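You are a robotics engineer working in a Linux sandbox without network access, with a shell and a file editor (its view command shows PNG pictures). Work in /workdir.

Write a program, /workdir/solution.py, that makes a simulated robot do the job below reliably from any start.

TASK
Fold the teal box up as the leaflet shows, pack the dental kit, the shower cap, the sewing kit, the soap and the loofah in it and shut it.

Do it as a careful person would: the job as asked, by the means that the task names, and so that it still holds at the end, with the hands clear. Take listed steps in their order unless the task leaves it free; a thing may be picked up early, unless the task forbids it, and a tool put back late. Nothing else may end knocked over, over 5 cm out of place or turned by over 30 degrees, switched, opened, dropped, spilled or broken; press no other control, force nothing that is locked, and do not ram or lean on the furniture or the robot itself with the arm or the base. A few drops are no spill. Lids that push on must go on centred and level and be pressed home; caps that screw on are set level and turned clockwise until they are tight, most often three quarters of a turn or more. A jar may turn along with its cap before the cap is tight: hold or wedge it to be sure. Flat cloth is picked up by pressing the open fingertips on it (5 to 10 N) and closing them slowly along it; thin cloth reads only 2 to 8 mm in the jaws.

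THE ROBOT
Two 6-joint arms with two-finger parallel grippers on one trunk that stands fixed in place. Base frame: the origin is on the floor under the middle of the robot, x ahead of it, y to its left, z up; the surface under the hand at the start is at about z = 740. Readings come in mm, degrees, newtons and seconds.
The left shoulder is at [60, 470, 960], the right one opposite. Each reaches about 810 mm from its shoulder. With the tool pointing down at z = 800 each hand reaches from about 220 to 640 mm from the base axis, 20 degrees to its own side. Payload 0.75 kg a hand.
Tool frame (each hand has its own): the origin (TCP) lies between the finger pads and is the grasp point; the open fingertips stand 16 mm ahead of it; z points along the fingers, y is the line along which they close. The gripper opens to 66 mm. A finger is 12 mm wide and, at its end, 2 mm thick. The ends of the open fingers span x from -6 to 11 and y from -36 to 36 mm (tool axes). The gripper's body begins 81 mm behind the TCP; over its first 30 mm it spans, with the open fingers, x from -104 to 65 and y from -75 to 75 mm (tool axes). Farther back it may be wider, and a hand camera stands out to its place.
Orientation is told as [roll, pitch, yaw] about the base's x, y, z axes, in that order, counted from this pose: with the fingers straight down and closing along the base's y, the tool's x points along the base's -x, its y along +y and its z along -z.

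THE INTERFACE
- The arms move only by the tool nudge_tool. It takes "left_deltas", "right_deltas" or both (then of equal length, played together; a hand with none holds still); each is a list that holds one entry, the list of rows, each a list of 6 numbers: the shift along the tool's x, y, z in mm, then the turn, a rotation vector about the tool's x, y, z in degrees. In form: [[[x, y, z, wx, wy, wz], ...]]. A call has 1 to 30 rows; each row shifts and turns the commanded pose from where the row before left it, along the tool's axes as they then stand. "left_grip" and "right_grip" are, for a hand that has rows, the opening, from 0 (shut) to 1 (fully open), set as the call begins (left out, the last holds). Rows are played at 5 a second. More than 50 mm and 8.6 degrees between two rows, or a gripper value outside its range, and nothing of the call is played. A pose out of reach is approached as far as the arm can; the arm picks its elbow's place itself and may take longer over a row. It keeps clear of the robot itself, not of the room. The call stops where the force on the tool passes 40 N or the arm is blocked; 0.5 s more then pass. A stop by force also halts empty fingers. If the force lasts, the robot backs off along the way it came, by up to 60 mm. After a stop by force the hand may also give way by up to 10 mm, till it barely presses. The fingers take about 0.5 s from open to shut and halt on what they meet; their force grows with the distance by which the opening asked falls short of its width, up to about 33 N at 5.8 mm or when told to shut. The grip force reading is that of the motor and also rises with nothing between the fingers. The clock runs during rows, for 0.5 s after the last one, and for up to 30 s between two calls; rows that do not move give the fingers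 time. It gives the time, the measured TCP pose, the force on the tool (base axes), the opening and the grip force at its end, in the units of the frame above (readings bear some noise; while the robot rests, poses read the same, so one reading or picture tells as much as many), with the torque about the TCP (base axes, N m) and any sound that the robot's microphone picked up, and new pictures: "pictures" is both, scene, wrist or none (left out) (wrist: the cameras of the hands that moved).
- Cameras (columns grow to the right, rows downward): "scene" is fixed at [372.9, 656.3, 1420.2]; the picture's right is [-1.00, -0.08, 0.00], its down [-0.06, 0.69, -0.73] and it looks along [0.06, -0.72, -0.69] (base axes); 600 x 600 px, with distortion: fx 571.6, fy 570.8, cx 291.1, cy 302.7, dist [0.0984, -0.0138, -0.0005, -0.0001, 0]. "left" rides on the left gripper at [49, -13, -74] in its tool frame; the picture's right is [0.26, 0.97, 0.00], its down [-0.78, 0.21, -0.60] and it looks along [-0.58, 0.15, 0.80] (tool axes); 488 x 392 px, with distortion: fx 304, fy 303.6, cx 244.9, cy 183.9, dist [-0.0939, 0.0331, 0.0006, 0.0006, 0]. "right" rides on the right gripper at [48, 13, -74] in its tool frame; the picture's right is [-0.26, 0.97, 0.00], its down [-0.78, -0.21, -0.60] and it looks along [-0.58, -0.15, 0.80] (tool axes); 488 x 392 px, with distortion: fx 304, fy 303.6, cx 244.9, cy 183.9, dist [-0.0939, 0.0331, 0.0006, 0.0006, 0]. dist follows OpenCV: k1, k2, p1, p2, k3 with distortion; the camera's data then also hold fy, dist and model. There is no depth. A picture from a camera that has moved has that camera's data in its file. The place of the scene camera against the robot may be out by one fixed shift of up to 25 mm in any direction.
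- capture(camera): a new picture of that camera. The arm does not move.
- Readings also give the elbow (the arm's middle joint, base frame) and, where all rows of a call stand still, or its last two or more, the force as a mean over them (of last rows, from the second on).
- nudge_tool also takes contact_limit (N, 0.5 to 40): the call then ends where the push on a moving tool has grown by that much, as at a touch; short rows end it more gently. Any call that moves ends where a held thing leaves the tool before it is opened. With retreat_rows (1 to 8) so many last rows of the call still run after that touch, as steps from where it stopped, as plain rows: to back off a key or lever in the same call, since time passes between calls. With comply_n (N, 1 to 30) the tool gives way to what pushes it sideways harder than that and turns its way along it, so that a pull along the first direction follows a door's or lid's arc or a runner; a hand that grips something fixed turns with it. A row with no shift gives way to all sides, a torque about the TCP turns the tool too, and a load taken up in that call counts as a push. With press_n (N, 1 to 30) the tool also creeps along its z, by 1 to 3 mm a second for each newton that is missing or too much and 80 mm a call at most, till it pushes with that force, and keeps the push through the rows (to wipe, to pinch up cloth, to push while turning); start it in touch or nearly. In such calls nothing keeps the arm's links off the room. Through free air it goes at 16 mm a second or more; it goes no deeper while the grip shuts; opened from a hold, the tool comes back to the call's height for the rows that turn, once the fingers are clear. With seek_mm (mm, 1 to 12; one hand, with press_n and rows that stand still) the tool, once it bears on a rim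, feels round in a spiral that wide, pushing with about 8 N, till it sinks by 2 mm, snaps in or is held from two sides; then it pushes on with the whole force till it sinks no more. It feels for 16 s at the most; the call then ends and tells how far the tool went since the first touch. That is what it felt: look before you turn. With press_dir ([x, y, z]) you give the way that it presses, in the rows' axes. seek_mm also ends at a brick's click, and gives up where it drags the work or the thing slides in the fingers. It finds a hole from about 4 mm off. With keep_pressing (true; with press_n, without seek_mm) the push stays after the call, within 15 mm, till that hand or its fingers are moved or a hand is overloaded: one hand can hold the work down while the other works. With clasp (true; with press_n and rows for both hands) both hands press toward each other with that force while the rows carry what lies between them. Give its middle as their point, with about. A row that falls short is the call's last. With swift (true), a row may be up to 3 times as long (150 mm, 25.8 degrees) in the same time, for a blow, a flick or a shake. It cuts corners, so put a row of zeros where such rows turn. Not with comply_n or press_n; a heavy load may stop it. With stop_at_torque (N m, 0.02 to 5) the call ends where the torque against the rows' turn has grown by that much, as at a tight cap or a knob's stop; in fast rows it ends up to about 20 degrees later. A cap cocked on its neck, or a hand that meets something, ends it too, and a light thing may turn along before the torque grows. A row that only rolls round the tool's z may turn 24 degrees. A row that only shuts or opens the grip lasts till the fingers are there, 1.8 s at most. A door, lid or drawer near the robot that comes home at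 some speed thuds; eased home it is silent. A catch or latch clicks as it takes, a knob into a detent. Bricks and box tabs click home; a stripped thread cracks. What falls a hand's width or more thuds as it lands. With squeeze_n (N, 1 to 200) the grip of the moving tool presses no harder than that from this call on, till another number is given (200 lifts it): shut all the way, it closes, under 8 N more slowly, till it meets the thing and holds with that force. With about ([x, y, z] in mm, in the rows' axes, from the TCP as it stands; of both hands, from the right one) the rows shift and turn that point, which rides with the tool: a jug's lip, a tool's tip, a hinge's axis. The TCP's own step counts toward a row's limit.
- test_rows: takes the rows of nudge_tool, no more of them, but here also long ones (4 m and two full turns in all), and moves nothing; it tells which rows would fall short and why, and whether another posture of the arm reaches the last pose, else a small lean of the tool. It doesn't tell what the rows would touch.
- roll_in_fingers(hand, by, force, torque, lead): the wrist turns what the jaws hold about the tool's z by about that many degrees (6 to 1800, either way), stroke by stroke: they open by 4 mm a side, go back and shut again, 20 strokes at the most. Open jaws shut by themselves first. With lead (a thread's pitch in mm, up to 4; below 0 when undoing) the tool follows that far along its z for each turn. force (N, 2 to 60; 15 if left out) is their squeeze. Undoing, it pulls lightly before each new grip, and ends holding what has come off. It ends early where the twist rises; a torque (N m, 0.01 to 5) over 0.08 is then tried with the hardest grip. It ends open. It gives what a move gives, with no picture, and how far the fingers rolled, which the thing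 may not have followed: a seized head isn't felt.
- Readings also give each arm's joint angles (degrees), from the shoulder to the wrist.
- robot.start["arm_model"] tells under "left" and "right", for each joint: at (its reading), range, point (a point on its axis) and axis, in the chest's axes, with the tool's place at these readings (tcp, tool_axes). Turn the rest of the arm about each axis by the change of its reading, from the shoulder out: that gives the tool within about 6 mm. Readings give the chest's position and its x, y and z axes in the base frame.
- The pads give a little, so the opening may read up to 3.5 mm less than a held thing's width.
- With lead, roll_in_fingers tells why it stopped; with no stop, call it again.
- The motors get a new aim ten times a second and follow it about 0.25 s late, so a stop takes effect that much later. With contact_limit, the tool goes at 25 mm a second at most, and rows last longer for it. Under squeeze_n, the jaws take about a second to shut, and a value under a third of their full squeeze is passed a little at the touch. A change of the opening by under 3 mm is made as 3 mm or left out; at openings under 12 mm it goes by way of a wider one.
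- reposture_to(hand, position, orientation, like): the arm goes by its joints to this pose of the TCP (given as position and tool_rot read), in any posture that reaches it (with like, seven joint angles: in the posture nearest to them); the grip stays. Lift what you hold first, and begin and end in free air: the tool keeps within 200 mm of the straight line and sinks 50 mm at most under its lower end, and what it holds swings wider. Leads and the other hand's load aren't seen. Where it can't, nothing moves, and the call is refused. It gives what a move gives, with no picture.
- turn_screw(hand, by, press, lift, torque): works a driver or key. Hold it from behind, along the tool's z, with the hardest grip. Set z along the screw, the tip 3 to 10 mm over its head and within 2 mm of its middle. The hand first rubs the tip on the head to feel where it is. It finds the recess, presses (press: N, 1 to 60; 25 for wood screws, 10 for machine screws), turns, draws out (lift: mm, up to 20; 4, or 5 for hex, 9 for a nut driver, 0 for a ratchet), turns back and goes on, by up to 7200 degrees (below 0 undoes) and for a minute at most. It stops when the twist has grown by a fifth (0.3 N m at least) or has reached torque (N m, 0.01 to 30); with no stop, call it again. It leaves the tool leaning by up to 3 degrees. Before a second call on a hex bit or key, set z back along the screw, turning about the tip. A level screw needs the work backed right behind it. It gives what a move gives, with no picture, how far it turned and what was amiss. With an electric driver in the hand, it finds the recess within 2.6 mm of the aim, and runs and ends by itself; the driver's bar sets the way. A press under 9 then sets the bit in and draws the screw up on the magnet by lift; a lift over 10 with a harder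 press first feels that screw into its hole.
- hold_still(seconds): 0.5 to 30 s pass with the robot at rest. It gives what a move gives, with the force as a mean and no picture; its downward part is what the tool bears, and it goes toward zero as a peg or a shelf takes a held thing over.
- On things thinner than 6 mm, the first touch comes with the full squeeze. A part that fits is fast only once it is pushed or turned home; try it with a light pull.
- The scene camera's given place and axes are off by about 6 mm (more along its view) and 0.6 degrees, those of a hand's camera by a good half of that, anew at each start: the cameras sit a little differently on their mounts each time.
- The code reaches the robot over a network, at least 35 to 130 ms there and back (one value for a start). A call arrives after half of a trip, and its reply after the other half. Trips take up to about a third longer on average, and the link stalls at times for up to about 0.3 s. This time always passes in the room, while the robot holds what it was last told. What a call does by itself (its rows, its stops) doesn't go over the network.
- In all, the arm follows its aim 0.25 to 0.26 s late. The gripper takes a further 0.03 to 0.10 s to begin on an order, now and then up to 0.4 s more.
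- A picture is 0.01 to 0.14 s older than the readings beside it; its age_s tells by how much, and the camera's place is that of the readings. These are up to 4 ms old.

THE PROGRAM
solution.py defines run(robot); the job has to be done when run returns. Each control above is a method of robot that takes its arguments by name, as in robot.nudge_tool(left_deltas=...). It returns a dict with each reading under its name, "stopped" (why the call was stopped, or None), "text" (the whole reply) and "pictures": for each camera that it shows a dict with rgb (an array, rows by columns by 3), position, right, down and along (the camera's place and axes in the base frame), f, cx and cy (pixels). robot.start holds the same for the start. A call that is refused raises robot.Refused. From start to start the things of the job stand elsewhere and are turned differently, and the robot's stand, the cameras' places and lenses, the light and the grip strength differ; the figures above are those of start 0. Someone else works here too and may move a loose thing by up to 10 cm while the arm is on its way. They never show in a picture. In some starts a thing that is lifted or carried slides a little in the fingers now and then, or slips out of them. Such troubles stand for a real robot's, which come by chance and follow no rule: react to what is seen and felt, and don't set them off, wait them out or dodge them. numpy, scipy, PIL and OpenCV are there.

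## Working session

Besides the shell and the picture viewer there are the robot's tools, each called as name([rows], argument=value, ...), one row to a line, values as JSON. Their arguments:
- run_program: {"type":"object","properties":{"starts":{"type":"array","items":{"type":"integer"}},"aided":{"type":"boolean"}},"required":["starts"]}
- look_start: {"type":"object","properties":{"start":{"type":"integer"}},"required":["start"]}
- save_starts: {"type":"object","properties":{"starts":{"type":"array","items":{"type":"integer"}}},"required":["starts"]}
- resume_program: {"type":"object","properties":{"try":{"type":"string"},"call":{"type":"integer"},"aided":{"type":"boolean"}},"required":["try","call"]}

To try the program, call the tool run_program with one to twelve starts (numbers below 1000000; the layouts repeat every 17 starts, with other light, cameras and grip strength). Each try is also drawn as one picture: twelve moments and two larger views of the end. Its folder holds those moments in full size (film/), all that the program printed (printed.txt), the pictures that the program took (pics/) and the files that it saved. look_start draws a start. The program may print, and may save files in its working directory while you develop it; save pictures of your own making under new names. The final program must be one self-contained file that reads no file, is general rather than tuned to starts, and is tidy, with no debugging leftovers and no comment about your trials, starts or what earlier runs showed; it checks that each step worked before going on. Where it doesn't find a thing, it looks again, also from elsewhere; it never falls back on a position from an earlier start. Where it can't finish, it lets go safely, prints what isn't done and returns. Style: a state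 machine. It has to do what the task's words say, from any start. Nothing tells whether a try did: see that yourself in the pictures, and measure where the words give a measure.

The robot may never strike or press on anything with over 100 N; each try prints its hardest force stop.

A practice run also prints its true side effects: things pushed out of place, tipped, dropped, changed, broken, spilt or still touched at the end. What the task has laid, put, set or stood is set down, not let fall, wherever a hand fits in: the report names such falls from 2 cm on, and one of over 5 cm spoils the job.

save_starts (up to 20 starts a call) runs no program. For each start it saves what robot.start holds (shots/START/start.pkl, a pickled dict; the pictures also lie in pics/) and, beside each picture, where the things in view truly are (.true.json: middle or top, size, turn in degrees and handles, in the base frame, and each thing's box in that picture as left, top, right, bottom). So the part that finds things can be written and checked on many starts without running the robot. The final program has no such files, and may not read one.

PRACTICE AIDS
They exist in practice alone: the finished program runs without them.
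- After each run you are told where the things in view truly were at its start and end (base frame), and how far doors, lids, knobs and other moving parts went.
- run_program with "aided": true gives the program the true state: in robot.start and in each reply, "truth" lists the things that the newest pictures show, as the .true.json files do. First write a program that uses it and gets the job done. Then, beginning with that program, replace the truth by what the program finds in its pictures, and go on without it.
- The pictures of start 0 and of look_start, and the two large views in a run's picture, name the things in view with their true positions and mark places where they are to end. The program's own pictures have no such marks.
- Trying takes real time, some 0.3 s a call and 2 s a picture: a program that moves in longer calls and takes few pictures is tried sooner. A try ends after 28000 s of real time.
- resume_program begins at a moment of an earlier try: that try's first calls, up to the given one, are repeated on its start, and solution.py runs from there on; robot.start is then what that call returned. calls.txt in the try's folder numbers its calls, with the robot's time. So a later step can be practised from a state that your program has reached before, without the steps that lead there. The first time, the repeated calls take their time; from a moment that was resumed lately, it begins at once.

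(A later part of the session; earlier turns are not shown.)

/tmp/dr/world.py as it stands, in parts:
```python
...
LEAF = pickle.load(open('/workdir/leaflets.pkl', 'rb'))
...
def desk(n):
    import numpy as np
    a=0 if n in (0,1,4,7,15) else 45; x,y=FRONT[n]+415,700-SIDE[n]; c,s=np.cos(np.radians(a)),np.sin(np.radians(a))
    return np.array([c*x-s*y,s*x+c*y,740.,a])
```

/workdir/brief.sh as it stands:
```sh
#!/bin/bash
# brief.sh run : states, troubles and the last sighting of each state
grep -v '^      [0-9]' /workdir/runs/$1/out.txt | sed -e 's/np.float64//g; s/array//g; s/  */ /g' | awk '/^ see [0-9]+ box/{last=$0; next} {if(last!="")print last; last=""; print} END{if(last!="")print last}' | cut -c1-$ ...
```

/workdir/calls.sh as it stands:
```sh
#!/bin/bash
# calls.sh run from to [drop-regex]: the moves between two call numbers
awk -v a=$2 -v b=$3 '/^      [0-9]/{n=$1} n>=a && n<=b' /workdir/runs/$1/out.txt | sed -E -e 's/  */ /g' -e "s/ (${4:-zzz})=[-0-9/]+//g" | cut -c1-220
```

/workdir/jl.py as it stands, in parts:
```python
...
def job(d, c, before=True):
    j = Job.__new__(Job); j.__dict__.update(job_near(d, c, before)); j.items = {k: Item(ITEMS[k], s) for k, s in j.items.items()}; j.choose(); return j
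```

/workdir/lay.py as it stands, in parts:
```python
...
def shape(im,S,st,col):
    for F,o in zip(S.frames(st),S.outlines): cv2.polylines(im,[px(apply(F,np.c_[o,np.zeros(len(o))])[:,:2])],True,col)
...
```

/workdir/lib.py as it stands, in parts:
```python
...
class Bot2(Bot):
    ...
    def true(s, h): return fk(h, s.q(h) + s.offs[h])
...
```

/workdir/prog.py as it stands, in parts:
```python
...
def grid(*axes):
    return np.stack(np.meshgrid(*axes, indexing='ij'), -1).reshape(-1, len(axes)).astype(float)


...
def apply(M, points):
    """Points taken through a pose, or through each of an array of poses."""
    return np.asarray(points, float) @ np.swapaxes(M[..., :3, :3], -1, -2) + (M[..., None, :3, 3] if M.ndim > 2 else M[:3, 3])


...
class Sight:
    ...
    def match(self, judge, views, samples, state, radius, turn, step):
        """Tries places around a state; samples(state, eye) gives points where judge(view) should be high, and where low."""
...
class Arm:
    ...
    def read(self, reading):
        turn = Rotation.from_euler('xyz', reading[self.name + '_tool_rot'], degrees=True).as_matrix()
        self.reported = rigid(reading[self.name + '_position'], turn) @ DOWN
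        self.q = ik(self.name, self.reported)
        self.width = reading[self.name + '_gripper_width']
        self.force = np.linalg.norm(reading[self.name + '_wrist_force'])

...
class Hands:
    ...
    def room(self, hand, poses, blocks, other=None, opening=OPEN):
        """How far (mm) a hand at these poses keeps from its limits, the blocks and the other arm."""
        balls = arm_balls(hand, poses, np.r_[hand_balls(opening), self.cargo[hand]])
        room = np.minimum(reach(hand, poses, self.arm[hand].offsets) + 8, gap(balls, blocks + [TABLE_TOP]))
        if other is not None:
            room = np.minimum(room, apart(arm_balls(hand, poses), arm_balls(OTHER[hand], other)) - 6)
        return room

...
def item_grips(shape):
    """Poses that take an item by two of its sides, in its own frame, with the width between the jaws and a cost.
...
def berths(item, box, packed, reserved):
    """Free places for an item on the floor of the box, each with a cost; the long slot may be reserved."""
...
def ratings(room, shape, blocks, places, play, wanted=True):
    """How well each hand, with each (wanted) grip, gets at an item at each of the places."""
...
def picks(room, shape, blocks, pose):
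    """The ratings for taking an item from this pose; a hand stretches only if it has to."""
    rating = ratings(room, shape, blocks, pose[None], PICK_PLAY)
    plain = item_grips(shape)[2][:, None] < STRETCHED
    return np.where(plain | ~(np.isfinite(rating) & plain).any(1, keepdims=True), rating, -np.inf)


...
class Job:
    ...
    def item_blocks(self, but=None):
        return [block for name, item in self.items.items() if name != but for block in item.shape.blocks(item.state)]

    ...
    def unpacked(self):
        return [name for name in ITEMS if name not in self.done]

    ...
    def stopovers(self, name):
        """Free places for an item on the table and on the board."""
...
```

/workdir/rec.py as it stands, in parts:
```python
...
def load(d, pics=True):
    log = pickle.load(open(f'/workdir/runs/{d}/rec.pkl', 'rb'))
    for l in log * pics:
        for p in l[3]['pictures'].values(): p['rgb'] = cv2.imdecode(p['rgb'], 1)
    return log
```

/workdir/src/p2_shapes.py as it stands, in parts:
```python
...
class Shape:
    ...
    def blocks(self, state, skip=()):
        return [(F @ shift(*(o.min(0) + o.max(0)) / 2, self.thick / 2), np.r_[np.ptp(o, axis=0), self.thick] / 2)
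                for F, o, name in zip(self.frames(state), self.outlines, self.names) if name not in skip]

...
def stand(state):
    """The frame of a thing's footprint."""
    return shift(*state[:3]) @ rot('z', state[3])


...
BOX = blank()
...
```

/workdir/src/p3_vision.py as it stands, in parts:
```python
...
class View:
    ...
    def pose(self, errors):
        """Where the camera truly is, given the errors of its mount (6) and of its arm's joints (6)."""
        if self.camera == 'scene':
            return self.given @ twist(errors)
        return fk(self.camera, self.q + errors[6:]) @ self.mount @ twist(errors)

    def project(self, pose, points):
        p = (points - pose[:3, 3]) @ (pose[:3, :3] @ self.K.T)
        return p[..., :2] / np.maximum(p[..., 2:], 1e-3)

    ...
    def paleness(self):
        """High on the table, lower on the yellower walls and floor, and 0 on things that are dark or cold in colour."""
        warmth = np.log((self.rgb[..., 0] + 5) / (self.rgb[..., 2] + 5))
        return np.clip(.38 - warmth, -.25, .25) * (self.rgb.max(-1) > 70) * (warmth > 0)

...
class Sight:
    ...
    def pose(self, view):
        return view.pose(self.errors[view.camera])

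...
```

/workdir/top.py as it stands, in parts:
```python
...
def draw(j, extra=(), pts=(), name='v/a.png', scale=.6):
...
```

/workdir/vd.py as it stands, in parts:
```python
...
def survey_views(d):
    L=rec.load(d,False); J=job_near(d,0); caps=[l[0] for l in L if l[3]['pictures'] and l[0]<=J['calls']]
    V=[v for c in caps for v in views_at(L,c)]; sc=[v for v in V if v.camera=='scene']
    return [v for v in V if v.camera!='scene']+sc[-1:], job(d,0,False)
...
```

```bash
cd /workdir && cat > shuts.py <<'EOF'
import sys, glob, re
for d in sorted(sum((glob.glob('runs/%s*' % a) for a in sys.argv[1:]), [])):
    T = open(d + '/out.txt').read()
    for part in T.split('\n== ')[1:]:
        head = part.split('\n')[0].split()
        if head[3:5] == ['fold', 'shut']:
            h = 'R' if head[5] == 'left' else 'L'
            L = [l for l in part.split('\n') if re.match(r'      \d', l)]
            H = [m for l in L for m in re.findall(h + r'(\[[^]]*\]) e(\[[^]]*\])', l)]
            fl = [re.findall(r'fl=(\d+)', l) for l in L]
            last = [l for l in part.split('\n') if 'see' in l][-1]
            print(d[5:], head[0], h, *H[1][1:], *H[2][1:], *H[3], '|', *[x[1] for x in H[6:13:3]], '| fl', ' '.join(f[0] if f else '-' for f in fl[7:16]), '|', ' '.join(re.findall(r'(?:ba|li)=\S+', last)), *[l[:30] for l in part.split('\n') if l.startswith('shut')])
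EOF
python shuts.py 080 082; ./calls.sh 082_start40 773 906 'L|R|lfe|rfe|lbe|rbe|fr|to|in|rw|lw' | grep -E '^ (78[1-9]|79[0-7]|81[0-9]|88[5-9]|89[0-9]) |see|==' | cut -c1-150
```

```text
080_start19 626 R [2 -1 2] [-2 1 0] [43 -78 56] [-2 2 -2] | [2 2 -3] [2 1 -2] [2 0 -2] | fl 68 83 108 108 107 106 92 90 91 | ba=83/87 li=92/88
080_start21 545 R [-1 0 0] [1 0 -1] [47 -80 55] [2 0 -3] | [0 -3 -4] [0 -3 -4] [0 -3 -4] | fl 70 83 105 109 110 110 92 89 87 | ba=97/88 li=83/93
080_start24 572 L [-1 0 1] [0 -1 0] [-18 -79 56] [-2 1 -2] | [1 2 -2] [1 4 -2] [1 3 -2] | fl 70 84 112 109 107 105 93 91 86 | ba=86/88 li=97/94
080_start25 705 R [0 0 -1] [-1 -1 0] [45 -80 57] [0 0 -2] | [0 0 -2] [-16 -1 -29] [0 -2 -1] | fl 68 84 78 70 66 66 66 62 | ba=44/43 li=55/33 shut: the box has slipped from
080_start25 727 R [-1 -1 0] [0 1 -1] [47 -77 57] [2 2 -1] | [3 -4 -2] [3 -5 -3] [3 -5 -3] | fl - - - - - - - - - | ba=44/42 li=30/32
080_start25 756 R [2 0 -1] [-3 -1 0] [43 -80 55] [-2 -1 -3] | [-1 2 -3] [0 2 -3] [-1 2 -3] | fl 66 92 118 119 118 118 102 104 112 | ba=83/88 li=95/93
080_start28 589 R [-1 -1 1] [0 2 0] [47 -77 57] [2 3 -1] | [3 -2 -2] [3 -2 -2] [3 -2 -2] | fl 72 84 109 110 109 109 100 104 107 | ba=82/87 li=89/86 shut: stopped in row 3 (left h
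080_start28 619 R [0 -1 1] [1 1 0] [49 -77 58] [4 3 0] | [3 -4 0] [3 -3 0] | fl 88 86 86 86 86 86 86 86 | ba=83/88 li=96/94
080_start31 701 R [0 0 0] [-1 0 0] [46 -79 58] [1 1 -1] | [1 -1 -1] [2 -1 -1] [2 -1 -1] | fl 68 83 110 109 109 106 92 90 87 | ba=96/88 li=84/93
080_start32 600 R [1 0 -1] [-1 1 1] [45 -78 56] [0 2 -2] | [2 0 -2] [2 0 -2] [2 0 -2] | fl 60 70 85 108 111 111 111 92 89 | ba=96/88 li=84/93
082_start34 611 R [-1 1 1] [0 -1 1] [48 -80 56] [3 0 -2] | [1 -3 -2] [0 -5 -2] [0 -5 -2] | fl 72 80 106 109 109 108 92 90 92 | ba=82/87 li=92/88
082_start40 698 R [-1 -1 -1] [2 2 1] [48 -77 56] [3 3 -3] | [3 -6 -4] [3 -5 -4] [3 -6 -4] | fl 69 85 114 114 114 114 100 104 111 | ba=64/48 li=36/52 shut: stopped in row 7 (right 
082_start40 773 R [0 0 0] [0 -1 1] [47 -79 55] [2 1 -3] | [1 -2 -3] [1 -2 -3] [1 -2 -3] | fl - - - - - - - - - | ba=17/14 li=43/47
082_start40 803 R [1 -1 0] [-2 -1 0] [45 -80 55] [-1 0 -3] | [0 1 -3] [0 1 -3] [-2 -2 1] | fl - - - - - - - 66 66 | ba=16/13 li=43/47 shut: the box has slipped from
082_start40 827 R [2 -2 0] [-3 0 1] [43 -78 54] [-2 1 -4] | [1 2 -4] [1 2 -4] [-1 -2 -2] | fl - - - - - - - 66 66 | ba=16/13 li=44/47 shut: the box has slipped from
082_start40 850 R [1 0 1] [-2 -1 -1] [14 -79 55] [-1 -1 -3] | [0 1 -3] [0 1 -3] [0 1 -3] | fl 66 66 66 66 66 72 68 68 68 | ba=24/13 li=75/77 shut: the flap stands on the w
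082_start40 876 R [-1 -2 0] [1 0 0] [47 -78 55] [2 0 -3] | [0 -2 -4] [0 -2 -4] [0 -2 -4] | fl 99 104 109 67 67 - - 67 - | ba=24/22 li=74/77
082_start43 845 R [-2 3 2] [2 -5 1] [-42 -87 54] [3 -7 -5] | [-8 -4 -5] [-13 4 -29] [-3 0 2] | fl 65 70 70 68 64 64 64 60 | ba=40/43 li=34/31 shut: the box has slipped from
082_start43 867 R [0 -2 2] [-2 2 2] [-48 -76 54] [-3 3 -5] | [3 3 -5] [3 3 -5] [3 3 -5] | fl 61 78 106 106 106 104 101 103 108 | ba=82/87 li=95/91
 782 L[99 1 224] e[3 1 -3] F[0 -3 2] g66 R[-165 -62 55] e[1 -2 -3] F[-2 1 20] g0 329,87,741/-39/0 li=49 fl=66
 783 L[99 2 148] e[3 1 0] F[0 -1 3] g66 R[-165 -62 55] e[1 -2 -3] F[-1 1 20] g0 329,87,741/-39/0 ba=17 li=49 fl=66
 784 L[-145 -1 136] e[-2 -1 -3] F[4 8 0] g66 R[-165 -62 55] e[1 -2 -3] F[-1 1 21] g0 329,87,741/-39/0 ba=14
 785 L[-115 0 123] e[7 -1 -4] F[-2 -10 -1] g66 R[-165 -62 55] e[1 -2 -3] F[6 0 18] g0 329,87,741/-39/0 ba=14
 786 L[-116 0 118] e[6 -1 1] F[3 9 -1] g58 R[-165 -62 55] e[1 -2 -3] F[4 -1 20] g0 329,87,741/-39/0 ba=14
 787 L[-109 0 109] e[11 -1 -1] F[3 8 -1] g49 R[-165 -62 55] e[1 -2 -3] F[4 0 19] g0 329,87,741/-39/0 ba=14
 788 L[-119 1 102] e[4 0 0] F[2 4 2] g49 R[-165 -62 55] e[1 -2 -3] F[5 0 18] g0 329,87,741/-39/0 ba=14
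 789 L[-128 -1 91] e[-1 -1 1] F[5 8 0] g49 R[-165 -62 55] e[1 -2 -3] F[4 1 19] g0 329,87,741/-39/0 ba=14
 790 L[-133 -2 71] e[-2 -2 4] F[6 8 1] g49 R[-165 -62 55] e[1 -2 -3] F[4 0 18] g0 329,87,741/-39/0 ba=14
 791 L[-159 2 69] e[-18 1 2] F[-6 -10 -3] g66 R[-166 -62 55] e[1 -2 -3] F[0 0 20] g0 329,87,741/-39/0 ba=14
 792 L[-156 2 67] e[-15 2 1] F[-4 -10 -2] g66 R[-166 -62 55] e[1 -2 -3] F[2 0 19] g0 329,87,741/-39/0 ba=14
 793 L[-156 3 61] e[-15 2 1] F[0 -2 3] g66 R[-166 -62 55] e[1 -2 -3] F[3 0 20] g0 329,87,741/-39/0 ba=14
 794 L[-157 3 59] e[-16 3 0] F[2 3 2] g66 R[-166 -62 55] e[1 -2 -3] F[0 0 21] g0 329,87,741/-39/0 ba=14
 795 R[-165 -62 56] e[1 -2 -3] F[-4 1 3] g0 329,87,742/-39/0 ba=14
 796 R[-196 -88 142] e[-2 0 -2] F[1 0 -5] g0 329,87,742/-39/0 ba=14
 797 L[-157 4 59] e[-16 3 0] F[1 2 2] g66 329,87,742/-39/0 ba=14
 see 803 box [327.6 85.9 321.8 0. ] err [-1.4 -1.1] 0.8 tilt 0 moved 1 ba=17/14 li=43/47 fl=69/66
== 803 t1299 real1959 fold shut left margin 17
 810 R[43 -81 58] e[-2 -1 0] F[-1 -5 4] g0 329,87,742/-39/0 li=47 fl=66
 811 R[45 -80 55] e[-1 0 -3] F[1 0 21] g0 329,87,741/-39/0 li=47 fl=66
 813 L[111 1 214] e[3 1 -1] F[-2 8 -1] g66 R[-166 -60 55] e[0 0 -3] F[0 0 21] g0 329,87,741/-39/0 li=47 fl=66
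 814 L[112 3 134] e[3 2 -1] F[0 -1 3] g66 R[-166 -60 55] e[0 0 -3] F[1 0 21] g0 329,87,741/-39/0 ba=14 li=47 fl=66
 815 L[-144 1 139] e[-2 2 0] F[3 8 0] g66 R[-166 -60 55] e[0 1 -3] F[1 0 20] g0 329,87,741/-39/0 ba=13
 816 L[-115 -1 123] e[6 -1 -4] F[-3 -9 -2] g66 R[-166 -59 55] e[0 1 -3] F[-2 1 22] g0 329,87,741/-39/0 ba=13
 817 L[-114 -1 117] e[7 -1 0] F[4 9 -1] g58 R[-166 -59 55] e[0 1 -3] F[2 0 21] g0 329,87,741/-39/0 ba=13
 818 L[-106 -1 109] e[13 -1 -1] F[3 8 -1] g49 R[-166 -59 55] e[0 1 -3] F[2 0 21] g0 329,87,742/-39/0 ba=13
 819 L[-14 -21 111] e[0 -1 3] F[-8 3 -1] g63 329,87,741/-39/0 ba=13
 see 827 box [327.8 86.2 321.6 0. ] err [-1.2 -0.8] 0.6 tilt 0 moved 1 ba=16/13 li=43/47 fl=68/66
== 827 t1334 real2007 fold shut left margin 16
 see 850 box [326.2 84.9 321.2 0. ] err [-0.8 -1.1] 0.2 tilt 0 moved 2 ba=16/13 li=44/47 fl=67/66
== 850 t1368 real2056 fold shut left margin 16
 see 876 box [326.3 85.4 321.3 0. ] err [-0.7 -0.6] 0.3 tilt 0 moved 1 ba=24/13 li=75/77 fl=70/67
== 876 t1405 real2122 fold shut left margin 15
 885 L[6 2 240] e[4 1 0] F[-2 -9 2] g65 R[-164 -62 55] e[0 -2 -3] F[1 -1 20] g0 327,86,741/-39/0 li=77 fl=67
 886 L[5 2 159] e[2 1 -2] F[0 -1 4] g65 R[-164 -62 55] e[0 -2 -3] F[1 -1 20] g0 327,86,741/-39/0 li=77 fl=67
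 887 L[-146 3 140] e[-3 2 1] F[4 6 1] g65 R[-164 -63 54] e[0 -2 -4] F[3 1 18] g0 326,85,741/-39/0 li=92 fl=68
 888 L[-120 3 127] e[2 1 1] F[-4 -8 1] g65 R[-164 -63 54] e[0 -2 -4] F[5 0 19] g0 326,85,741/-39/0 li=108 fl=99
 889 L[-116 1 113] e[6 0 -3] F[1 5 2] g58 R[-164 -62 54] e[0 -2 -4] F[2 1 21] g0 326,85,741/-39/0 li=108 fl=104
 890 L[-108 0 105] e[12 -1 -5] F[2 6 2] g48 R[-164 -62 54] e[0 -2 -4] F[3 0 21] g0 326,84,741/-39/0 li=108 fl=109
 891 L[-116 0 101] e[8 -1 0] F[5 8 0] g49 R[-164 -62 54] e[0 -2 -4] F[3 1 20] g0 326,84,742/-39/0 li=78 fl=67
 892 L[-128 -1 89] e[0 -1 -1] F[5 6 0] g49 R[-164 -62 54] e[0 -2 -4] F[2 1 20] g0 326,84,742/-39/0 li=77 fl=67
 893 L[-133 -2 69] e[-1 -1 2] F[5 7 1] g49 R[-164 -62 54] e[0 -2 -4] F[3 0 21] g0 326,84,742/-39/0 li=77
 894 L[-160 3 69] e[-18 3 2] F[-6 -9 -3] g66 R[-164 -63 54] e[0 -2 -4] F[1 0 20] g0 326,84,742/-39/0
 895 L[-157 3 67] e[-15 1 1] F[-4 -8 -3] g66 R[-164 -63 54] e[0 -2 -4] F[3 -2 19] g0 326,84,741/-39/0 fl=67
 896 L[-157 4 60] e[-15 3 1] F[-2 -2 2] g66 R[-164 -63 54] e[0 -2 -4] F[3 -1 18] g0 326,84,741/-39/0 ba=22
 897 L[-158 5 58] e[-17 3 -1] F[-1 -4 2] g66 R[-164 -63 54] e[0 -3 -4] F[-1 -1 22] g0 326,84,741/-39/0 ba=22
 898 R[-165 -62 56] e[0 -2 -3] F[1 0 0] g0 326,84,742/-39/0 ba=22
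 899 R[-193 -90 145] e[-1 -2 0] F[0 -1 -4] g0 326,84,742/-39/0 ba=22
 see 906 box [325.2 84.3 320.7 0. ] err [-0.8 0.3] -0.3 tilt 0 moved 2 ba=24/22 li=74/77 fl=70/67
== end 906 t1448 real2182 ['back', 'dental kit', 'flap', 'front', 'inner', 'inspection', 'left', 'left_back_ear', 'left_front_ear', 'left_wing', 'loof
```

```bash
cd /workdir && cat jl.py top.py | cut -c1-250; ./brief.sh 082_start44 150 | sed -n '/set_out/,$p' | grep -v "see .* box" | head -50; ./brief.sh 082_start50 150 | sed -n '/set_out/,$p' | grep -v "see .* box" | head -24; cat dream.txt | cut -c1-400 | tail -n +5
```

```text
"""load a saved job for offline planning"""
from ov import *
import top
def job(d, c, before=True):
    j = Job.__new__(Job); j.__dict__.update(job_near(d, c, before)); j.items = {k: Item(ITEMS[k], s) for k, s in j.items.items()}; j.choose(); return j
"""Top view of a job's state."""
from prog import *
def draw(j, extra=(), pts=(), name='v/a.png', scale=.6):
    W=int(1500*scale); H=int(1000*scale); im=np.full((H,W,3),255,np.uint8)
    def px(p): p=np.asarray(p); return np.int32(np.c_[(750-p[...,1])*scale,(950-p[...,0])*scale])
    def poly(p,c,fill=False):
        h=cv2.convexHull(px(p)); cv2.fillConvexPoly(im,h,c) if fill else cv2.polylines(im,[h],True,c,1)
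    def blocks(B,c,fill=False):
        for M,h in B: poly(apply(M,grid((-1,1),(-1,1),(-1,1))*h),c,fill)
    blocks([DECK],(220,220,220),True); blocks([(j.room.desk,np.r_[DESK,0])],(0,0,0)); blocks(j.room.fixtures,(90,90,90)); blocks(BOARD.blocks(j.board),(30,60,110))
    blocks(BOX.blocks(j.box),(140,140,0)); blocks(j.item_blocks(),(200,0,200),True); blocks(extra,(0,0,255))
    for at in SHOULDER.values():
        for r in (594,730): cv2.circle(im,tuple(map(int,px(at[None])[0])),int(r*scale),(0,180,0),1)
    for p,c in pts:
        for q in px(p): cv2.circle(im,tuple(map(int,q)),2,c,-1)
    return im
== 628 t967 real1518 set_out
== 641 t1008 real1575 pack
 see 645 shower cap True [536.9 -70.5 748. 30.7] ('err', ([ 4.9, -2.5]), (-0.3), 758.0, 0)
 see 647 shower cap True [560.3 -90.7 748. 32.9] ('err', ([ 5.3, -2.7]), (-0.1), 758.0, 0)
== 647 t1019 real1590 pack
 see 652 sewing kit True [619.7 -22. 748. 30.7] ('err', ([ 4.7, -3. ]), (-0.3), 756.0, 0)
 see 654 sewing kit True [619.1 -20.9 748. 30.7] ('err', ([ 4.1, -1.9]), (-0.3), 756.0, 0)
 see 668 sewing kit True [588.5 -22.8 748. 60.7] ('err', ([ 4.5, -1.8]), (-0.3), 756.0, 0)
== 668 t1059 real1635 pack
 see 673 sewing kit True [588.3 -22.6 748. 60.8] ('err', ([ 4.3, -1.6]), (-0.2), 756.0, 0)
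 see 675 sewing kit True [587.7 -22.4 748. 60.5] ('err', ([ 3.7, -1.4]), (-0.5), 756.0, 0)
 see 691 sewing kit True [382.2 85.1 743. 72.1] ('err', ([ 4.2, -0.9]), (0.1), 751.0, 0)
== 691 t1087 real1668 pack
 see 696 loofah True [664.7 -97.7 748. 30.2] ('err', ([ 5.7, -2.7]), (-0.8), 759.0, 0)
 see 699 loofah True [667.2 -96.6 748. 31.2] ('err', ([ 8.2, -1.6]), (0.2), 759.0, 0)
 see 714 loofah True [586.1 -25.4 748. 61. ] ('err', ([ 5.1, -1.4]), (-0.0), 759.0, 0)
== 714 t1119 real1704 pack
 see 718 loofah True [586. -25.3 748. 60.7] ('err', ([ 5. , -1.3]), (-0.3), 759.0, 0)
 see 720 loofah True [584.4 -26.2 748. 61.1] ('err', ([ 3.4, -2.2]), (0.1), 759.0, 0)
 see 735 loofah True [588.1 -22.5 748. 60.3] ('err', ([ 5.1, -2.5]), (-0.7), 759.0, 0)
== 735 t1150 real1735 pack
 see 740 loofah True [588. -22.4 748. 60.9] ('err', ([ 5. , -2.4]), (-0.1), 759.0, 0)
 see 743 loofah True [587.5 -21.2 748. 60.8] ('err', ([ 4.5, -1.2]), (-0.2), 759.0, 0)
 see 758 loofah True [292.9 59.5 743. -16.9] ('err', ([ 3.9, -1.5]), (0.1), 754.0, 0)
== 758 t1180 real1769 pack
== 758 t1180 real1770 set_out
== 772 t1221 real1824 pack
 see 776 dental kit True [536.6 24.8 748. 30.5] ('err', ([ 4.6, -2.2]), (-0.5), 758.0, 0)
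 see 778 dental kit True [538.7 25.4 748. 30.6] ('err', ([ 6.7, -1.6]), (-0.4), 758.0, 0)
 see 792 dental kit True [534.5 -16.1 748. 30.3] ('err', ([ 5.5, -2.1]), (0.3), 758.0, 0)
== 792 t1246 real1852 pack
 see 796 dental kit True [534.7 -16. 748. 30.3] ('err', ([ 5.7, -2. ]), (0.3), 758.0, 0)
 see 798 dental kit True [535.8 -15.1 748. 30.4] ('err', ([ 6.8, -1.1]), (0.4), 758.0, 0)
 see 814 dental kit True [316.1 66.9 743. -5.7] ('err', ([ 5.1, -1.1]), (-0.7), 753.0, 0)
== 814 t1272 real1880 pack
== 814 t1272 real1881 fetch_board
 see 818 shower cap True [559.3 -89.9 748. 33.1] ('err', ([ 4.3, -1.9]), (0.1), 758.0, 0)
 see 818 soap True [ 581.3 -146.7 748. 30.9] ('err', ([ 4.3, -2.7]), (-0.1), 757.0, 0)
 see 818 shower cap True [559.3 -89.9 748. 33.1] ('err', ([ 4.3, -1.9]), (0.1), 758.0, 0)
 see 818 soap True [ 581.3 -146.7 748. 30.9] ('err', ([ 4.3, -2.7]), (-0.1), 757.0, 0)
 see 818 board [582.9 -54. 740. 30.4] ('err', ([ 4.9, -2. ]), (-0.6))
Trouble: the shower cap is out of reach
Not done: shower cap, soap, shut, putting the board back
== end 823 t1288 real1900 ['back', 'dental kit', 'flap', 'front', 'inner', 'left', 'left_back_ear', 'left_front_ear', 'left_wing', 'loofah', 'right', 
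== 499 t812 real1305 set_out
== 511 t850 real1373 pack
 see 515 sewing kit True [583.7 -95.5 748. -68.2] ('err', ([4.7, 0.5]), (-0.2), 756.0, 0)
 see 518 sewing kit True [582.2 -96.3 748. -67.8] ('err', ([ 3.2, -0.3]), (0.2), 756.0, 0)
 see 535 sewing kit True [296.2 41.4 743. 8.6] ('err', ([ 4.2, -0.6]), (-0.4), 751.0, 0)
== 535 t894 real1427 pack
 see 539 shower cap True [545.6 -7.5 748. -67.5] ('err', ([ 3.6, -0.5]), (0.5), 758.0, 0)
 see 541 shower cap True [546.5 -5.5 748. -67.5] ('err', ([4.5, 1.5]), (0.5), 758.0, 0)
 see 556 shower cap True [369.7 51.5 743. -80.8] ('err', ([ 4.7, -1.5]), (0.2), 753.0, 0)
== 556 t929 real1465 pack
 see 560 loofah True [ 502.4 -130. 748. -66.2] ('err', ([ 5.4, -0. ]), (1.8), 759.0, 0)
 see 563 loofah True [ 498.9 -129.1 748. -67.8] ('err', ([1.9, 0.9]), (0.2), 759.0, 0)
 see 579 loofah True [293.1 84.1 743. 8.3] ('err', ([ 4.1, -0.9]), (-0.7), 754.0, 0)
== 579 t969 real1511 pack
 see 584 soap True [465.9 -42.5 748. -66.9] ('err', ([ 4.9, -1.5]), (1.1), 757.0, 0)
 see 586 soap True [464.3 -41.6 748. -67.3] ('err', ([ 3.3, -0.6]), (0.7), 757.0, 0)
 see 602 soap True [ 296.1 82.5 765. -142.5] ('err', ([ 5.1, -0.5]), (-0.5), 774.0, 0)
== 602 t1005 real1550 pack
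== 602 t1005 real1551 fetch_board
 see 606 dental kit True [641.2 -19.3 748. -67.4] ('err', ([5.2, 0.7]), (0.6), 758.0, 0)
 see 606 dental kit True [641.2 -19.3 748. -67.4] ('err', ([5.2, 0.7]), (0.6), 758.0, 0)
 see 606 board [557. -54. 740. -67.2] ('err', ([6., 2.]), (0.8))
Trouble: the dental kit is out of reach
Not done: dental kit, shut, putting the board back
30 r:L27 ->[307 138 56  0] board[ -13 -119] push:l42 left0 l> ->[371 122 62  0] l:R28 rfe:L28 lfe:R27 l> ->[339 10 -10  0] rbe:L28 lbe:L24 l> ->[323 90 14  0] f:R28 i:R28 t:L28 b:R28 l> ->[531 -22 44 36] rw:L28 lw:R28 f:L28 l> =>[339 10 -22] se:r24 board[ 13 119] push:r15 left0 de:l36~ de:l0 lo:r24 sh:l24 so:r12 s:L16 | DONE sim 789 calls 432 pics 189 cpu 134 low 13
31 r:L27 ->[302 229 54  0] board[ 11 -119] push:l30 left0 l> ->[366 181 162  0] l:L28 rfe:L28 lfe:L28 lbe:L28 l> ->[414 117 138  0] rbe:L28 f:L28 i:L28 t:L28 l> ->[382 213 162  0] b:L28 lw:R16 f:R13 l> ->[574 213 114 36] rw:L28 l> =>[334 85 -12] de:l38~ de:l0 se:r24 board[-11 120] push:r15 left0 sh:r24 lo:r24 so:r12 s:L15 | DONE sim 819 calls 439 pics 189 cpu 202 low 14
19 r:L28 ->[274 194 43  0] board[ -2 -100] push:l30 left0 l> ->[370 162 73  0] l:R28 rfe:L23 lbe:L16 l> ->[322 130 25  0] lfe:R28 rbe:L28 f:R28 i:R18 t:L28 l> ->[322 34  1  0] b:R28 l> ->[514 -62 31 36] rw:L28 lw:R28 f:L28 l> =>[322 34 -17] board[ 2 100] push:r0 left0 de:l36~ de:l24 se:r24 sh:r12 so:r0 lo:r0 s:L16 | DONE sim 793 calls 437 pics 189 cpu 328 low 15
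23 r:L26 ->[290 231 44  0] board[ 73 -95] push:r30 left1 l> ->[370 215 176  0] l:L28 rfe:L28 lfe:L28 rbe:L27 lbe:L28 f:L15 i:L15 t:L28 b:L28 f:R28 l> ->[546 183 128 36] rw:L28 lw:R26 l> =>[290 103 278] board[-73 94] push:r30 left1 de:r24 so:r36 se:r24 sh:r12 l> =>[354 167 308] lo:l12~ lo:l12 s:L16 | DONE sim 807 calls 434 pics 184 cpu 247 low 15
22 r:L28 l> ->[350 197 79  0] l:R22 ->[350 197 79  0] board[ 67 -100] push:r30 left1 l> ->[398 117 157  0] rfe:L28 lfe:L28 rbe:L24 l> ->[334 37 163  0] lbe:R28 f:L28 i:L17 t:L28 l> ->[366 213 181  0] b:L28 f:R28 l> ->[542 181 121 36] rw:L28 lw:R28 l> =>[318 69 283] board[-66 99] push:r15 left10 de:r24 lo:r0 sh:r36 se:r0 l> =>[334 85 307] so:r36~ so:r12 s:L16 | DONE sim 843 calls 455 pics 199 cpu 2
33 r:L28 l> ->[352 190 80  0] l:R28 l> ->[384 190 86  0] rfe:L19 lfe:L19 l> ->[448 158 104  0] rbe:L28 lbe:L12 l> ->[368 158 146  0] f:L28 i:L28 t:L28 l> ->[304 286 176  0] b:L27 lw:L28 f:R28 l> ->[352 334 194 36] rw:R27 l> =>[320 62 308] se:r24 sh:r36 so:r0 lo:r0 l> =>[336 158 206] de:l49~ de:l0 l> ->[368 142 302  0] s:L16 | DONE sim 823 calls 447 pics 197 cpu 266 low 10
17 drag:l0 ->[346 131 -4  0] r:L28 l> ->[378 179 176  0] l:L28 rfe:L28 lfe:L28 rbe:L25 lbe:L28 f:L28 i:L28 t:L28 b:L28 f:R25 l> ->[538 179 92 36] rw:L28 lw:R28 l> l> =>[362 -29 14] de:r0 sh:r0 se:r0 so:r0 lo:r0 l> ->[362 19 -10  0] s:L18 | DONE sim 747 calls 411 pics 173 cpu 229 low 15
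25 r:L28 l> ->[351 190 80  0] l:R28 ->[351 190 80  0] board[ 70 -98] push:r30 left1 l> ->[399 110 152  0] rfe:L28 lfe:L20 rbe:L22 l> ->[351 46 158  0] lbe:R28 f:L28 i:L28 t:L28 l> ->[399 222 170  0] b:L28 f:R28 l> ->[319 302 206 36] rw:R28 lw:L28 l> =>[335 78 302] board[-69 97] push:r30 left1 se:r12~ se:r12~ se:r12~ se:r12~ se:r12~ se:r12~ se:r12~ se:r12~ se:r12~ se:r12~ TROUBLE(packing the sewing
18 drag:l0 ->[301 19 -27  0] r:R28 l> ->[429 211 -15  0] l:L21 rfe:L19 lfe:L28 rbe:L25 lbe:L28 l> ->[333 35  3  0] f:R28 i:R28 t:R28 b:R28 l> ->[525 35 81 36] rw:L28 lw:R28 r> ->[413 -77  9 36] f:L28 r> =>[381 -77  9] de:r0 sh:r0 se:r0 so:r0 lo:r0 r> ->[333  3 -15  0] s:L18 | DONE sim 764 calls 417 pics 178 cpu 327 low 18
24 r:L27 l> ->[363 178 173  0] l:L28 rfe:L28 lfe:L28 rbe:L18 lbe:L28 f:L28 i:L28 t:L28 b:L28 lw:R28 f:R28 r> ->[427 194 179 36] rw:L28 l> =>[331 66 179] de:r0 sh:r0 se:r12 so:r12 lo:r24 l> ->[331  2 197  0] s:R18 | DONE sim 744 calls 397 pics 165 cpu 244 low 8
32 r:L27 l:R20 lfe:R28 rbe:L28 l> ->[317 66 -19  0] rfe:R28 lbe:L19 f:R28 i:R28 t:L28 l> ->[317 -14 -7  0] b:R28 rw:L28 f:L21 r> ->[285 -62 -79 36] lw:L28 l> =>[333 -62 -55] de:r0 sh:r0 se:r0 so:r0 lo:r0 s:L16 | DONE sim 682 calls 386 pics 165 cpu 200 low 20
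```

```bash
cd /workdir && cat > t1.py <<'EOF'
from jl import *
ims=[]
for d,c in (('082_start44',814),('082_start50',602),('082_start46',75),('082_start50',511)):
    j=job(d,c); ims.append(top.draw(j,scale=.45))
    if c>100:
      for n in j.unpacked():
        item=j.items[n]; others=j.item_blocks(n); blocks=BOX.blocks(j.box,['base'])+others
        g,w,cs=item_grips(item.shape)
        p0=picks(j.room,item.shape,others,stand(item.state))[...,0]; p=picks(j.room,item.shape,blocks,stand(item.state))[...,0]
        B,bc=berths(item,j.box,others,False); S=j.stopovers(n)
        put=ratings(j.room,item.shape,blocks,B,PUT_PLAY); there=ratings(j.room,item.shape,blocks,S,PICK_PLAY)
        print(d,n,'pick nobox',np.isfinite(p0).sum(1),'pick',np.isfinite(p).sum(1),'berths',len(B),'put grips',np.isfinite(put).any(-1).sum(1),'stopovers',len(S),np.isfinite(there).any(1).sum(1), 'reachable stop', (np.isfinite(there)&np.isfinite(p)[...,None]).any((0,1)).sum(), 'onward', (np.isfinite(there)&np.isfinite(put).any(-1)[...,None]).any((0,1)).sum())
cv2.imwrite('v/a.png',np.vstack([np.hstack(ims[:2]),np.hstack(ims[2:])]))
EOF
python t1.py; sed -n '/^def reach/,/^def [a-z_]*(.*):$/p' src/p1_geometry.py; grep -n -E "^(DECK|COLUMN|DESK|LIMITS|HAND|UPPER|FORE|SHOULDER|LOW|HIGH|RANGE)" -A1 src/p1_geometry.py src/p2_shapes.py | cut -c1-220
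```

```text
082_start44 shower cap pick nobox [0 0] pick [0 0] berths 110 put grips [56 24] stopovers 654 [539 168] reachable stop 0 onward 607
082_start44 soap pick nobox [0 0] pick [0 0] berths 110 put grips [56 26] stopovers 625 [525 135] reachable stop 0 onward 585
082_start50 dental kit pick nobox [0 0] pick [0 0] berths 27 put grips [17  0] stopovers 274 [164  99] reachable stop 0 onward 102
082_start50 dental kit pick nobox [0 0] pick [0 0] berths 28 put grips [18  2] stopovers 164 [113   4] reachable stop 0 onward 92
082_start50 shower cap pick nobox [4 4] pick [4 4] berths 600 put grips [56 68] stopovers 343 [224  45] reachable stop 53 onward 249
082_start50 sewing kit pick nobox [0 6] pick [0 6] berths 600 put grips [56 68] stopovers 348 [200  57] reachable stop 20 onward 253
082_start50 soap pick nobox [ 6 20] pick [ 2 20] berths 600 put grips [56 68] stopovers 342 [228  50] reachable stop 112 onward 248
082_start50 loofah pick nobox [ 0 24] pick [ 0 24] berths 620 put grips [56 68] stopovers 345 [211  53] reachable stop 53 onward 253
def reach(hand, M, offsets, sunk=0):
    """The room (about mm) left to the ends of the joints and to the robot's body.

    The joints are off by the offsets, and the command of a hand that presses is sunk below its pose.
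    """
    q, _, wrist = solve(hand, M)
    q, span = q - offsets, norm(wrist - SHOULDER[hand])
    joints = np.minimum.reduce([596 - span, span - 170, 3 * (67.5 - q[..., 1]), 3 * (150 - abs(q[..., 3])),
                                3 * (121 - q[..., 4]), 3 * (q[..., 4] - 12), 3 * (167 - abs(q[..., 5]))])
    body = np.array(gap(placed(HULL, shift(z=-sunk) @ M), BODY) + 8)
    near = (joints > -10) & (body > 0) & (body < 60)
    body[near] = np.minimum(body[near], gap(placed(HULL, shift(z=-sunk) @ fk(hand, q[near])), BODY))
    return np.minimum(joints + 10, body)


def unbroken(hand, paths):
src/p1_geometry.py:18:HANDS = ('left', 'right')
src/p1_geometry.py-19-OTHER = {'left': 'right', 'right': 'left'}
--
src/p1_geometry.py:120:SHOULDER = {'left': np.array([60., 470, 960]), 'right': np.array([60., -470, 960])}
src/p1_geometry.py:121:UPPER_ARM, FOREARM, HAND, ELBOW_SET = 305.9, 300.0, 199.7, 11.3
src/p1_geometry.py-122-TIP, OPEN = 16.0, 66.0
--
src/p1_geometry.py:124:DECK = (shift(-328, 0, 336), np.array([500., 1000, 500]))
src/p1_geometry.py:125:COLUMN = (shift(z=500), np.array([80., 80, 500]))
src/p1_geometry.py-126-BODY = [DECK] + [(shift(*at[:2], 900), np.array([110., 110, 250])) for at in SHOULDER.values()]
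--
src/p2_shapes.py:180:DESK = np.array([415., 700.])
src/p2_shapes.py-181-
```

View /workdir/v/a.png

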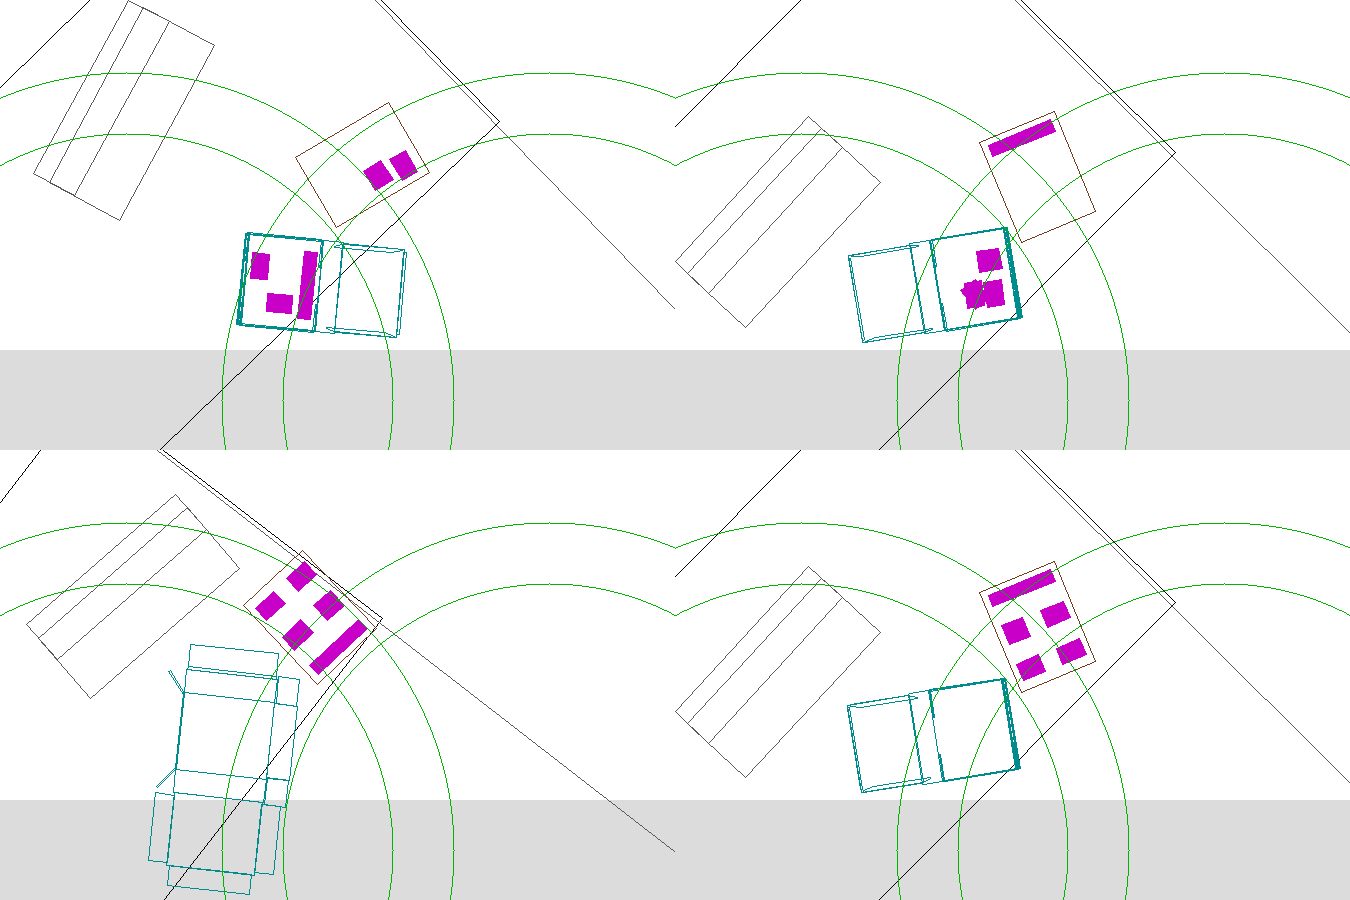

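```bash
cd /workdir && sed -n '/def find_desk/,$p' src/p3_vision.py; cat vd.py; python vd.py 082 2>&1 | tail -12
```

```text
    def find_desk(self, views, state, things):
        """The table's middle and its heading away from the robot; things are the outlines of what lies on it."""
        def judge(view):
            pale = view.paleness()
            for points in things:
                cv2.fillConvexPoly(pale, cv2.convexHull(np.int32(np.clip(view.project(self.pose(view), points), -9999, 9999))), .15)
            return pale

        def rim(half):
            return np.c_[np.r_[grid((-1, 1), np.linspace(-.95, .95, 15)), grid(np.linspace(-.95, .95, 14), (-1, 1))] * half, np.zeros(58)]

        for radius, turn, step in ((330, 35, 24), (12, 1, 6)):
            state = self.match(judge, views, lambda s, eye: [apply(stand(s), rim(DESK + d)) for d in (-step - 8, step + 8)], state, radius, turn, step)[0]
        return state

    def fit(self, shape, views, state, modes, searches, calibrate=False):
        """Fits a shape's silhouettes to the pictures, changing its state along the given modes.

        Gives the state, the share of each mode's uncertainty that remains, and the number of rim points that agree.
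        """
        cameras = list(self.errors) if calibrate else []
        z = np.concatenate([np.zeros(len(modes))] + [self.errors[c] / self.PRIOR[c] for c in cameras])
        cuts = np.cumsum([len(modes)] + [len(self.errors[c]) for c in cameras])

        def model(z):
            parts = np.split(z, cuts)
            errors = {**self.errors, **{c: e * self.PRIOR[c] for c, e in zip(cameras, parts[1:])}}
            frames = shape.frames(state + parts[0] @ modes)
            return frames, shape.rim_points(frames), [view.pose(errors[view.camera]) for view in views], errors

        def misses(z):
            _, points, poses, _ = model(z)
            return np.concatenate([((view.project(pose, points[n]) - at) * normal).sum(1)
                                   for view, pose, (n, at, normal) in zip(views, poses, seen)])

        for search in searches:
            frames, points, poses, _ = model(z)
            seen = []
            for view, pose in zip(views, poses):
                n, out = shape.silhouette(frames, pose[:3, 3])
                shown = self.unscreened(shape, pose[:3, 3], points[n] + 2 * out)
                found, at, normal = view.edges(shape.paint, pose, points[n[shown]], out[shown], search)
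                seen.append((n[shown][found], at, normal))
            r = misses(z)
            J = np.column_stack([(misses(z + dz) - r) / .01 for dz in .01 * np.eye(len(z))])
            step = 0 * z
            for _ in range(6):
                weight = .3 / (1 + ((r + J @ step) / max(search / 4, .7)) ** 2) / max(search / 4, 1)
                H = J.T @ (weight[:, None] * J) + np.eye(len(z))
                step = -np.linalg.solve(H, J.T @ (weight * r) + z)
            z = z + step
        self.errors = model(z)[3]
        return state + z[:len(modes)] @ modes, np.sqrt(np.diag(inv(H)))[:len(modes)], int((abs(r + J @ step) < 1.5).sum())

    def follow(self, shape, views, state, radius, turn, bends=[]):
        """Where a shape is now: near its last place, unless it fits clearly better elsewhere within the radius."""
        step = min(14, shape.outlines[0].max() / 3)
        fits = [self.fit(shape, views, guess, shape.modes(x=8, y=8, yaw=4) + bends, (24, 16, 10, 6, 4, 3))
                for guess in (state, self.find(shape, views, state, radius, turn, step)[0])]
        near, far = self.agreement(shape, views, [f[0] for f in fits])
        return fits[int(far > near + max(.03 * abs(near), 2))]

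    def agreement(self, shape, views, states):
        """For each state, the pixels of the shape's paint that it covers, less those of other colours."""
        scores = np.zeros(len(states))
        for view in views:
            pose, verdict = self.pose(view), view.painted(shape.paint)[1][2::6, 2::6]
            y, x = np.nonzero(verdict)
            rays = np.c_[6 * x + 2, 6 * y + 2, np.ones(len(x))] @ (pose[:3, :3] @ inv(view.K)).T
            level = pose[:3, 3] + rays * (states[0][2] + shape.thick - pose[2, 3]) / np.minimum(rays[:, 2:], -.01)
            weight = np.clip((pose[2, 3] - TABLE - 50) / 220, .2, 1) ** 2 * self.unscreened(shape, pose[:3, 3], level)
            scores += [weight * verdict[y, x] @ shape.covers(shape.frames(s), pose[:3, 3], rays) for s in states]
        return scores
"""desk finder on recorded surveys"""
from jl import *
import world, os
def survey_views(d):
    L=rec.load(d,False); J=job_near(d,0); caps=[l[0] for l in L if l[3]['pictures'] and l[0]<=J['calls']]
    V=[v for c in caps for v in views_at(L,c)]; sc=[v for v in V if v.camera=='scene']
    return [v for v in V if v.camera!='scene']+sc[-1:], job(d,0,False)
if __name__=='__main__':
  for d in sorted(os.path.basename(f) for p in sys.argv[1:] for f in glob.glob('runs/'+p+'*')):
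    V,j=survey_views(d); n=int(d.split('start')[1])%17; t=world.desk(n); lf=np.array([*world.LEAF[n][:2],TABLE,world.LEAF[n][2]])
    e=j.sight.find_desk(V,np.r_[apply(stand(lf),(0,-130,0)),lf[3]+90],[s.rim_points(s.frames(x)) for s,x in ((BOX,j.box),(BOARD,j.board))])
    F=inv(stand(t)); b=apply(F,BOARD.rim_points(BOARD.frames(j.board))); x=apply(F,BOX.rim_points(BOX.frames(j.box)))
    print(d,apply(F,e[:3])[:2].round(),round(e[3]-t[3],1),'leaflet',apply(F,lf[:3])[:2].round(),round(lf[3]+90-t[3]),'board',apply(F,j.board[:3])[:2].round(),round(b[:,0].min()+415),'box',apply(F,j.box[:3])[:2].round(),round(x[:,0].min()+415))
082_start34 [-20.  10.] -2.0 leaflet [62. -2.] -15 board [-251. -371.] 37 box [-278.  -44.] -23
082_start37 [-30.  25.] -2.4 leaflet [ 97. -57.] 7 board [-299. -370.] 24 box [-270.  -21.] -24
082_start39 [-20. -12.] 0.7 leaflet [119.   6.] 5 board [-277. -374.] 43 box [-300.  -14.] -42
082_start40 [16. 10.] -2.4 leaflet [174. -50.] -3 board [-269. -394.] 17 box [-225.  -51.] 36
082_start43 [-8. 14.] -0.5 leaflet [ 67. -90.] 9 board [-273. -330.] -1 box [-246.   22.] -15
082_start44 [16. -4.] -1.0 leaflet [ 204. -115.] 19 board [-261. -412.] 38 box [-212.   30.] 46
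082_start46 [ 58. 334.] 8.0 leaflet [168. -64.] -1 board [-143. -301.] 150 box [-238.    9.] -94
082_start50 [ 7. 13.] -0.4 leaflet [117.  48.] 3 board [-233. -438.] 40 box [-224.  -78.] -79
```

```bash
cd /workdir && sed -n '/    def match/,/    def find(/p;/def paleness/,/^$/p' src/p3_vision.py; cat > t2.py <<'EOF'
from vd import *
import json
for n in range(17):
    T=json.load(open(glob.glob('shots/%d/pics/*scene.true.json'%n)[0])); T=T if isinstance(T,list) else T.get('things',T)
    t=world.desk(n); F=inv(stand(t)); b=next(x for x in T if x['name']=='teal box')['centre']
    lf=np.array([*world.LEAF[n][:2],TABLE,world.LEAF[n][2]])
    print(n, apply(F,(lf[:3]+b)/2)[:2].round(), apply(F,apply(stand(lf),(0,-130,0)))[:2].round(), round(lf[3]+90-t[3]), end=' | ')
V,j=survey_views('082_start46'); ims=[]
for v in V[2:]:
    im=cv2.resize(np.uint8(np.clip(v.paleness()*127+127,0,255)),(v.paleness().shape[1],v.paleness().shape[0])); im=cv2.cvtColor(im,cv2.COLOR_GRAY2BGR)
    for D,c in ((j.room.desk,(0,0,255)),(stand(world.desk(12)),(0,255,0))):
        P=apply(D,np.c_[np.r_[grid((-1,1),np.linspace(-1,1,60)),grid(np.linspace(-1,1,40),(-1,1))]*DESK,np.zeros(200)])
        for p in v.project(j.sight.pose(v),P): cv2.circle(im,tuple(map(int,np.clip(p,-999,999))),3,c,-1)
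    ims.append(cv2.resize(im,(260,210)))
ims+=[0*ims[0]]*(15-len(ims))
cv2.imwrite('v/a.png',np.vstack([np.hstack(ims[i:i+5]) for i in (0,5,10)]))
EOF
python t2.py
```

```text
    def paleness(self):
        """High on the table, lower on the yellower walls and floor, and 0 on things that are dark or cold in colour."""
        warmth = np.log((self.rgb[..., 0] + 5) / (self.rgb[..., 2] + 5))
        return np.clip(.38 - warmth, -.25, .25) * (self.rgb.max(-1) > 70) * (warmth > 0)

    def match(self, judge, views, samples, state, radius, turn, step):
        """Tries places around a state; samples(state, eye) gives points where judge(view) should be high, and where low."""
        best = None
        for step in (step, step / 3):
            size = max(norm(np.concatenate(samples(state, self.pose(views[0])[:3, 3]))[:, :2] - state[:2]).mean(), step)
            turns = np.linspace(-turn, turn, 2 * int(np.ceil(np.radians(turn) * size / step)) + 1)
            shifts = np.c_[grid(*[np.arange(-(radius // step), radius // step + 1) * step] * 2, [0])]
            score = np.zeros((len(turns), len(shifts)), np.float32)
            for view in views:
                pose = self.pose(view)
                blur = .4 * step * view.K[0, 0] / max(norm(state[:3] - pose[:3, 3]), 250)
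                verdict = cv2.GaussianBlur(judge(view), (0, 0), blur)
                P = pose[:3, :3] @ view.K.T
                moved = np.float32((shifts + state[:3] - pose[:3, 3]) @ P)
                for sign, points in zip((1, -1), samples(state, pose[:3, 3])):
                    points = points[::1 + len(points) // 60] - state[:3]
                    for i, turned in enumerate(np.float32(apply(rot('z', turns), points) @ P)):
                        x, y, z = (moved[:, None, k] + turned[:, k] for k in range(3))
                        z = np.maximum(z, 1e-3)
                        score[i] += sign * cv2.remap(verdict, x / z, y / z, cv2.INTER_NEAREST).mean(1)
            i, j = np.unravel_index(score.argmax(), score.shape)
            state, best = state.copy(), score[i, j]
            state[:2] += shifts[j, :2]
            state[3] += turns[i]
            radius, turn = step, min(turn, np.degrees(step / size))
        return state, best

    def find(self, shape, views, state, radius, turn, step):
0 [-106.  -22.] [-64.  32.] -15 | 1 [-74.   0.] [-41.  25.] -10 | 2 [-63.   2.] [-2. 14.] -10 | 3 [-86. -37.] [-32. -73.] 7 | 4 [-45.  -2.] [ -0. -22.] -7 | 5 [-90.  -5.] [-10.  -5.] 5 | 6 [-25. -51.] [ 44. -44.] -3 | 7 [-80.  26.] [-39.  45.] 2 | 8 [-76. -84.] [  -7. -102.] -1 | 9 [-89. -33.] [ -61. -110.] 9 | 10 [ -5. -40.] [  81. -157.] 19 | 11 [-11. -55.] [  44. -109.] -7 | 12 [-35. -30.] [ 38. -62.] -1 | 13 [-71.  22.] [-6. 55.] -1 | 14 [-26. -46.] [  30. -110.] 13 | 15 [-21. -14.] [ 67. -63.] 1 | 16 [-55. -13.] [-13.  41.] 3 | 
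```

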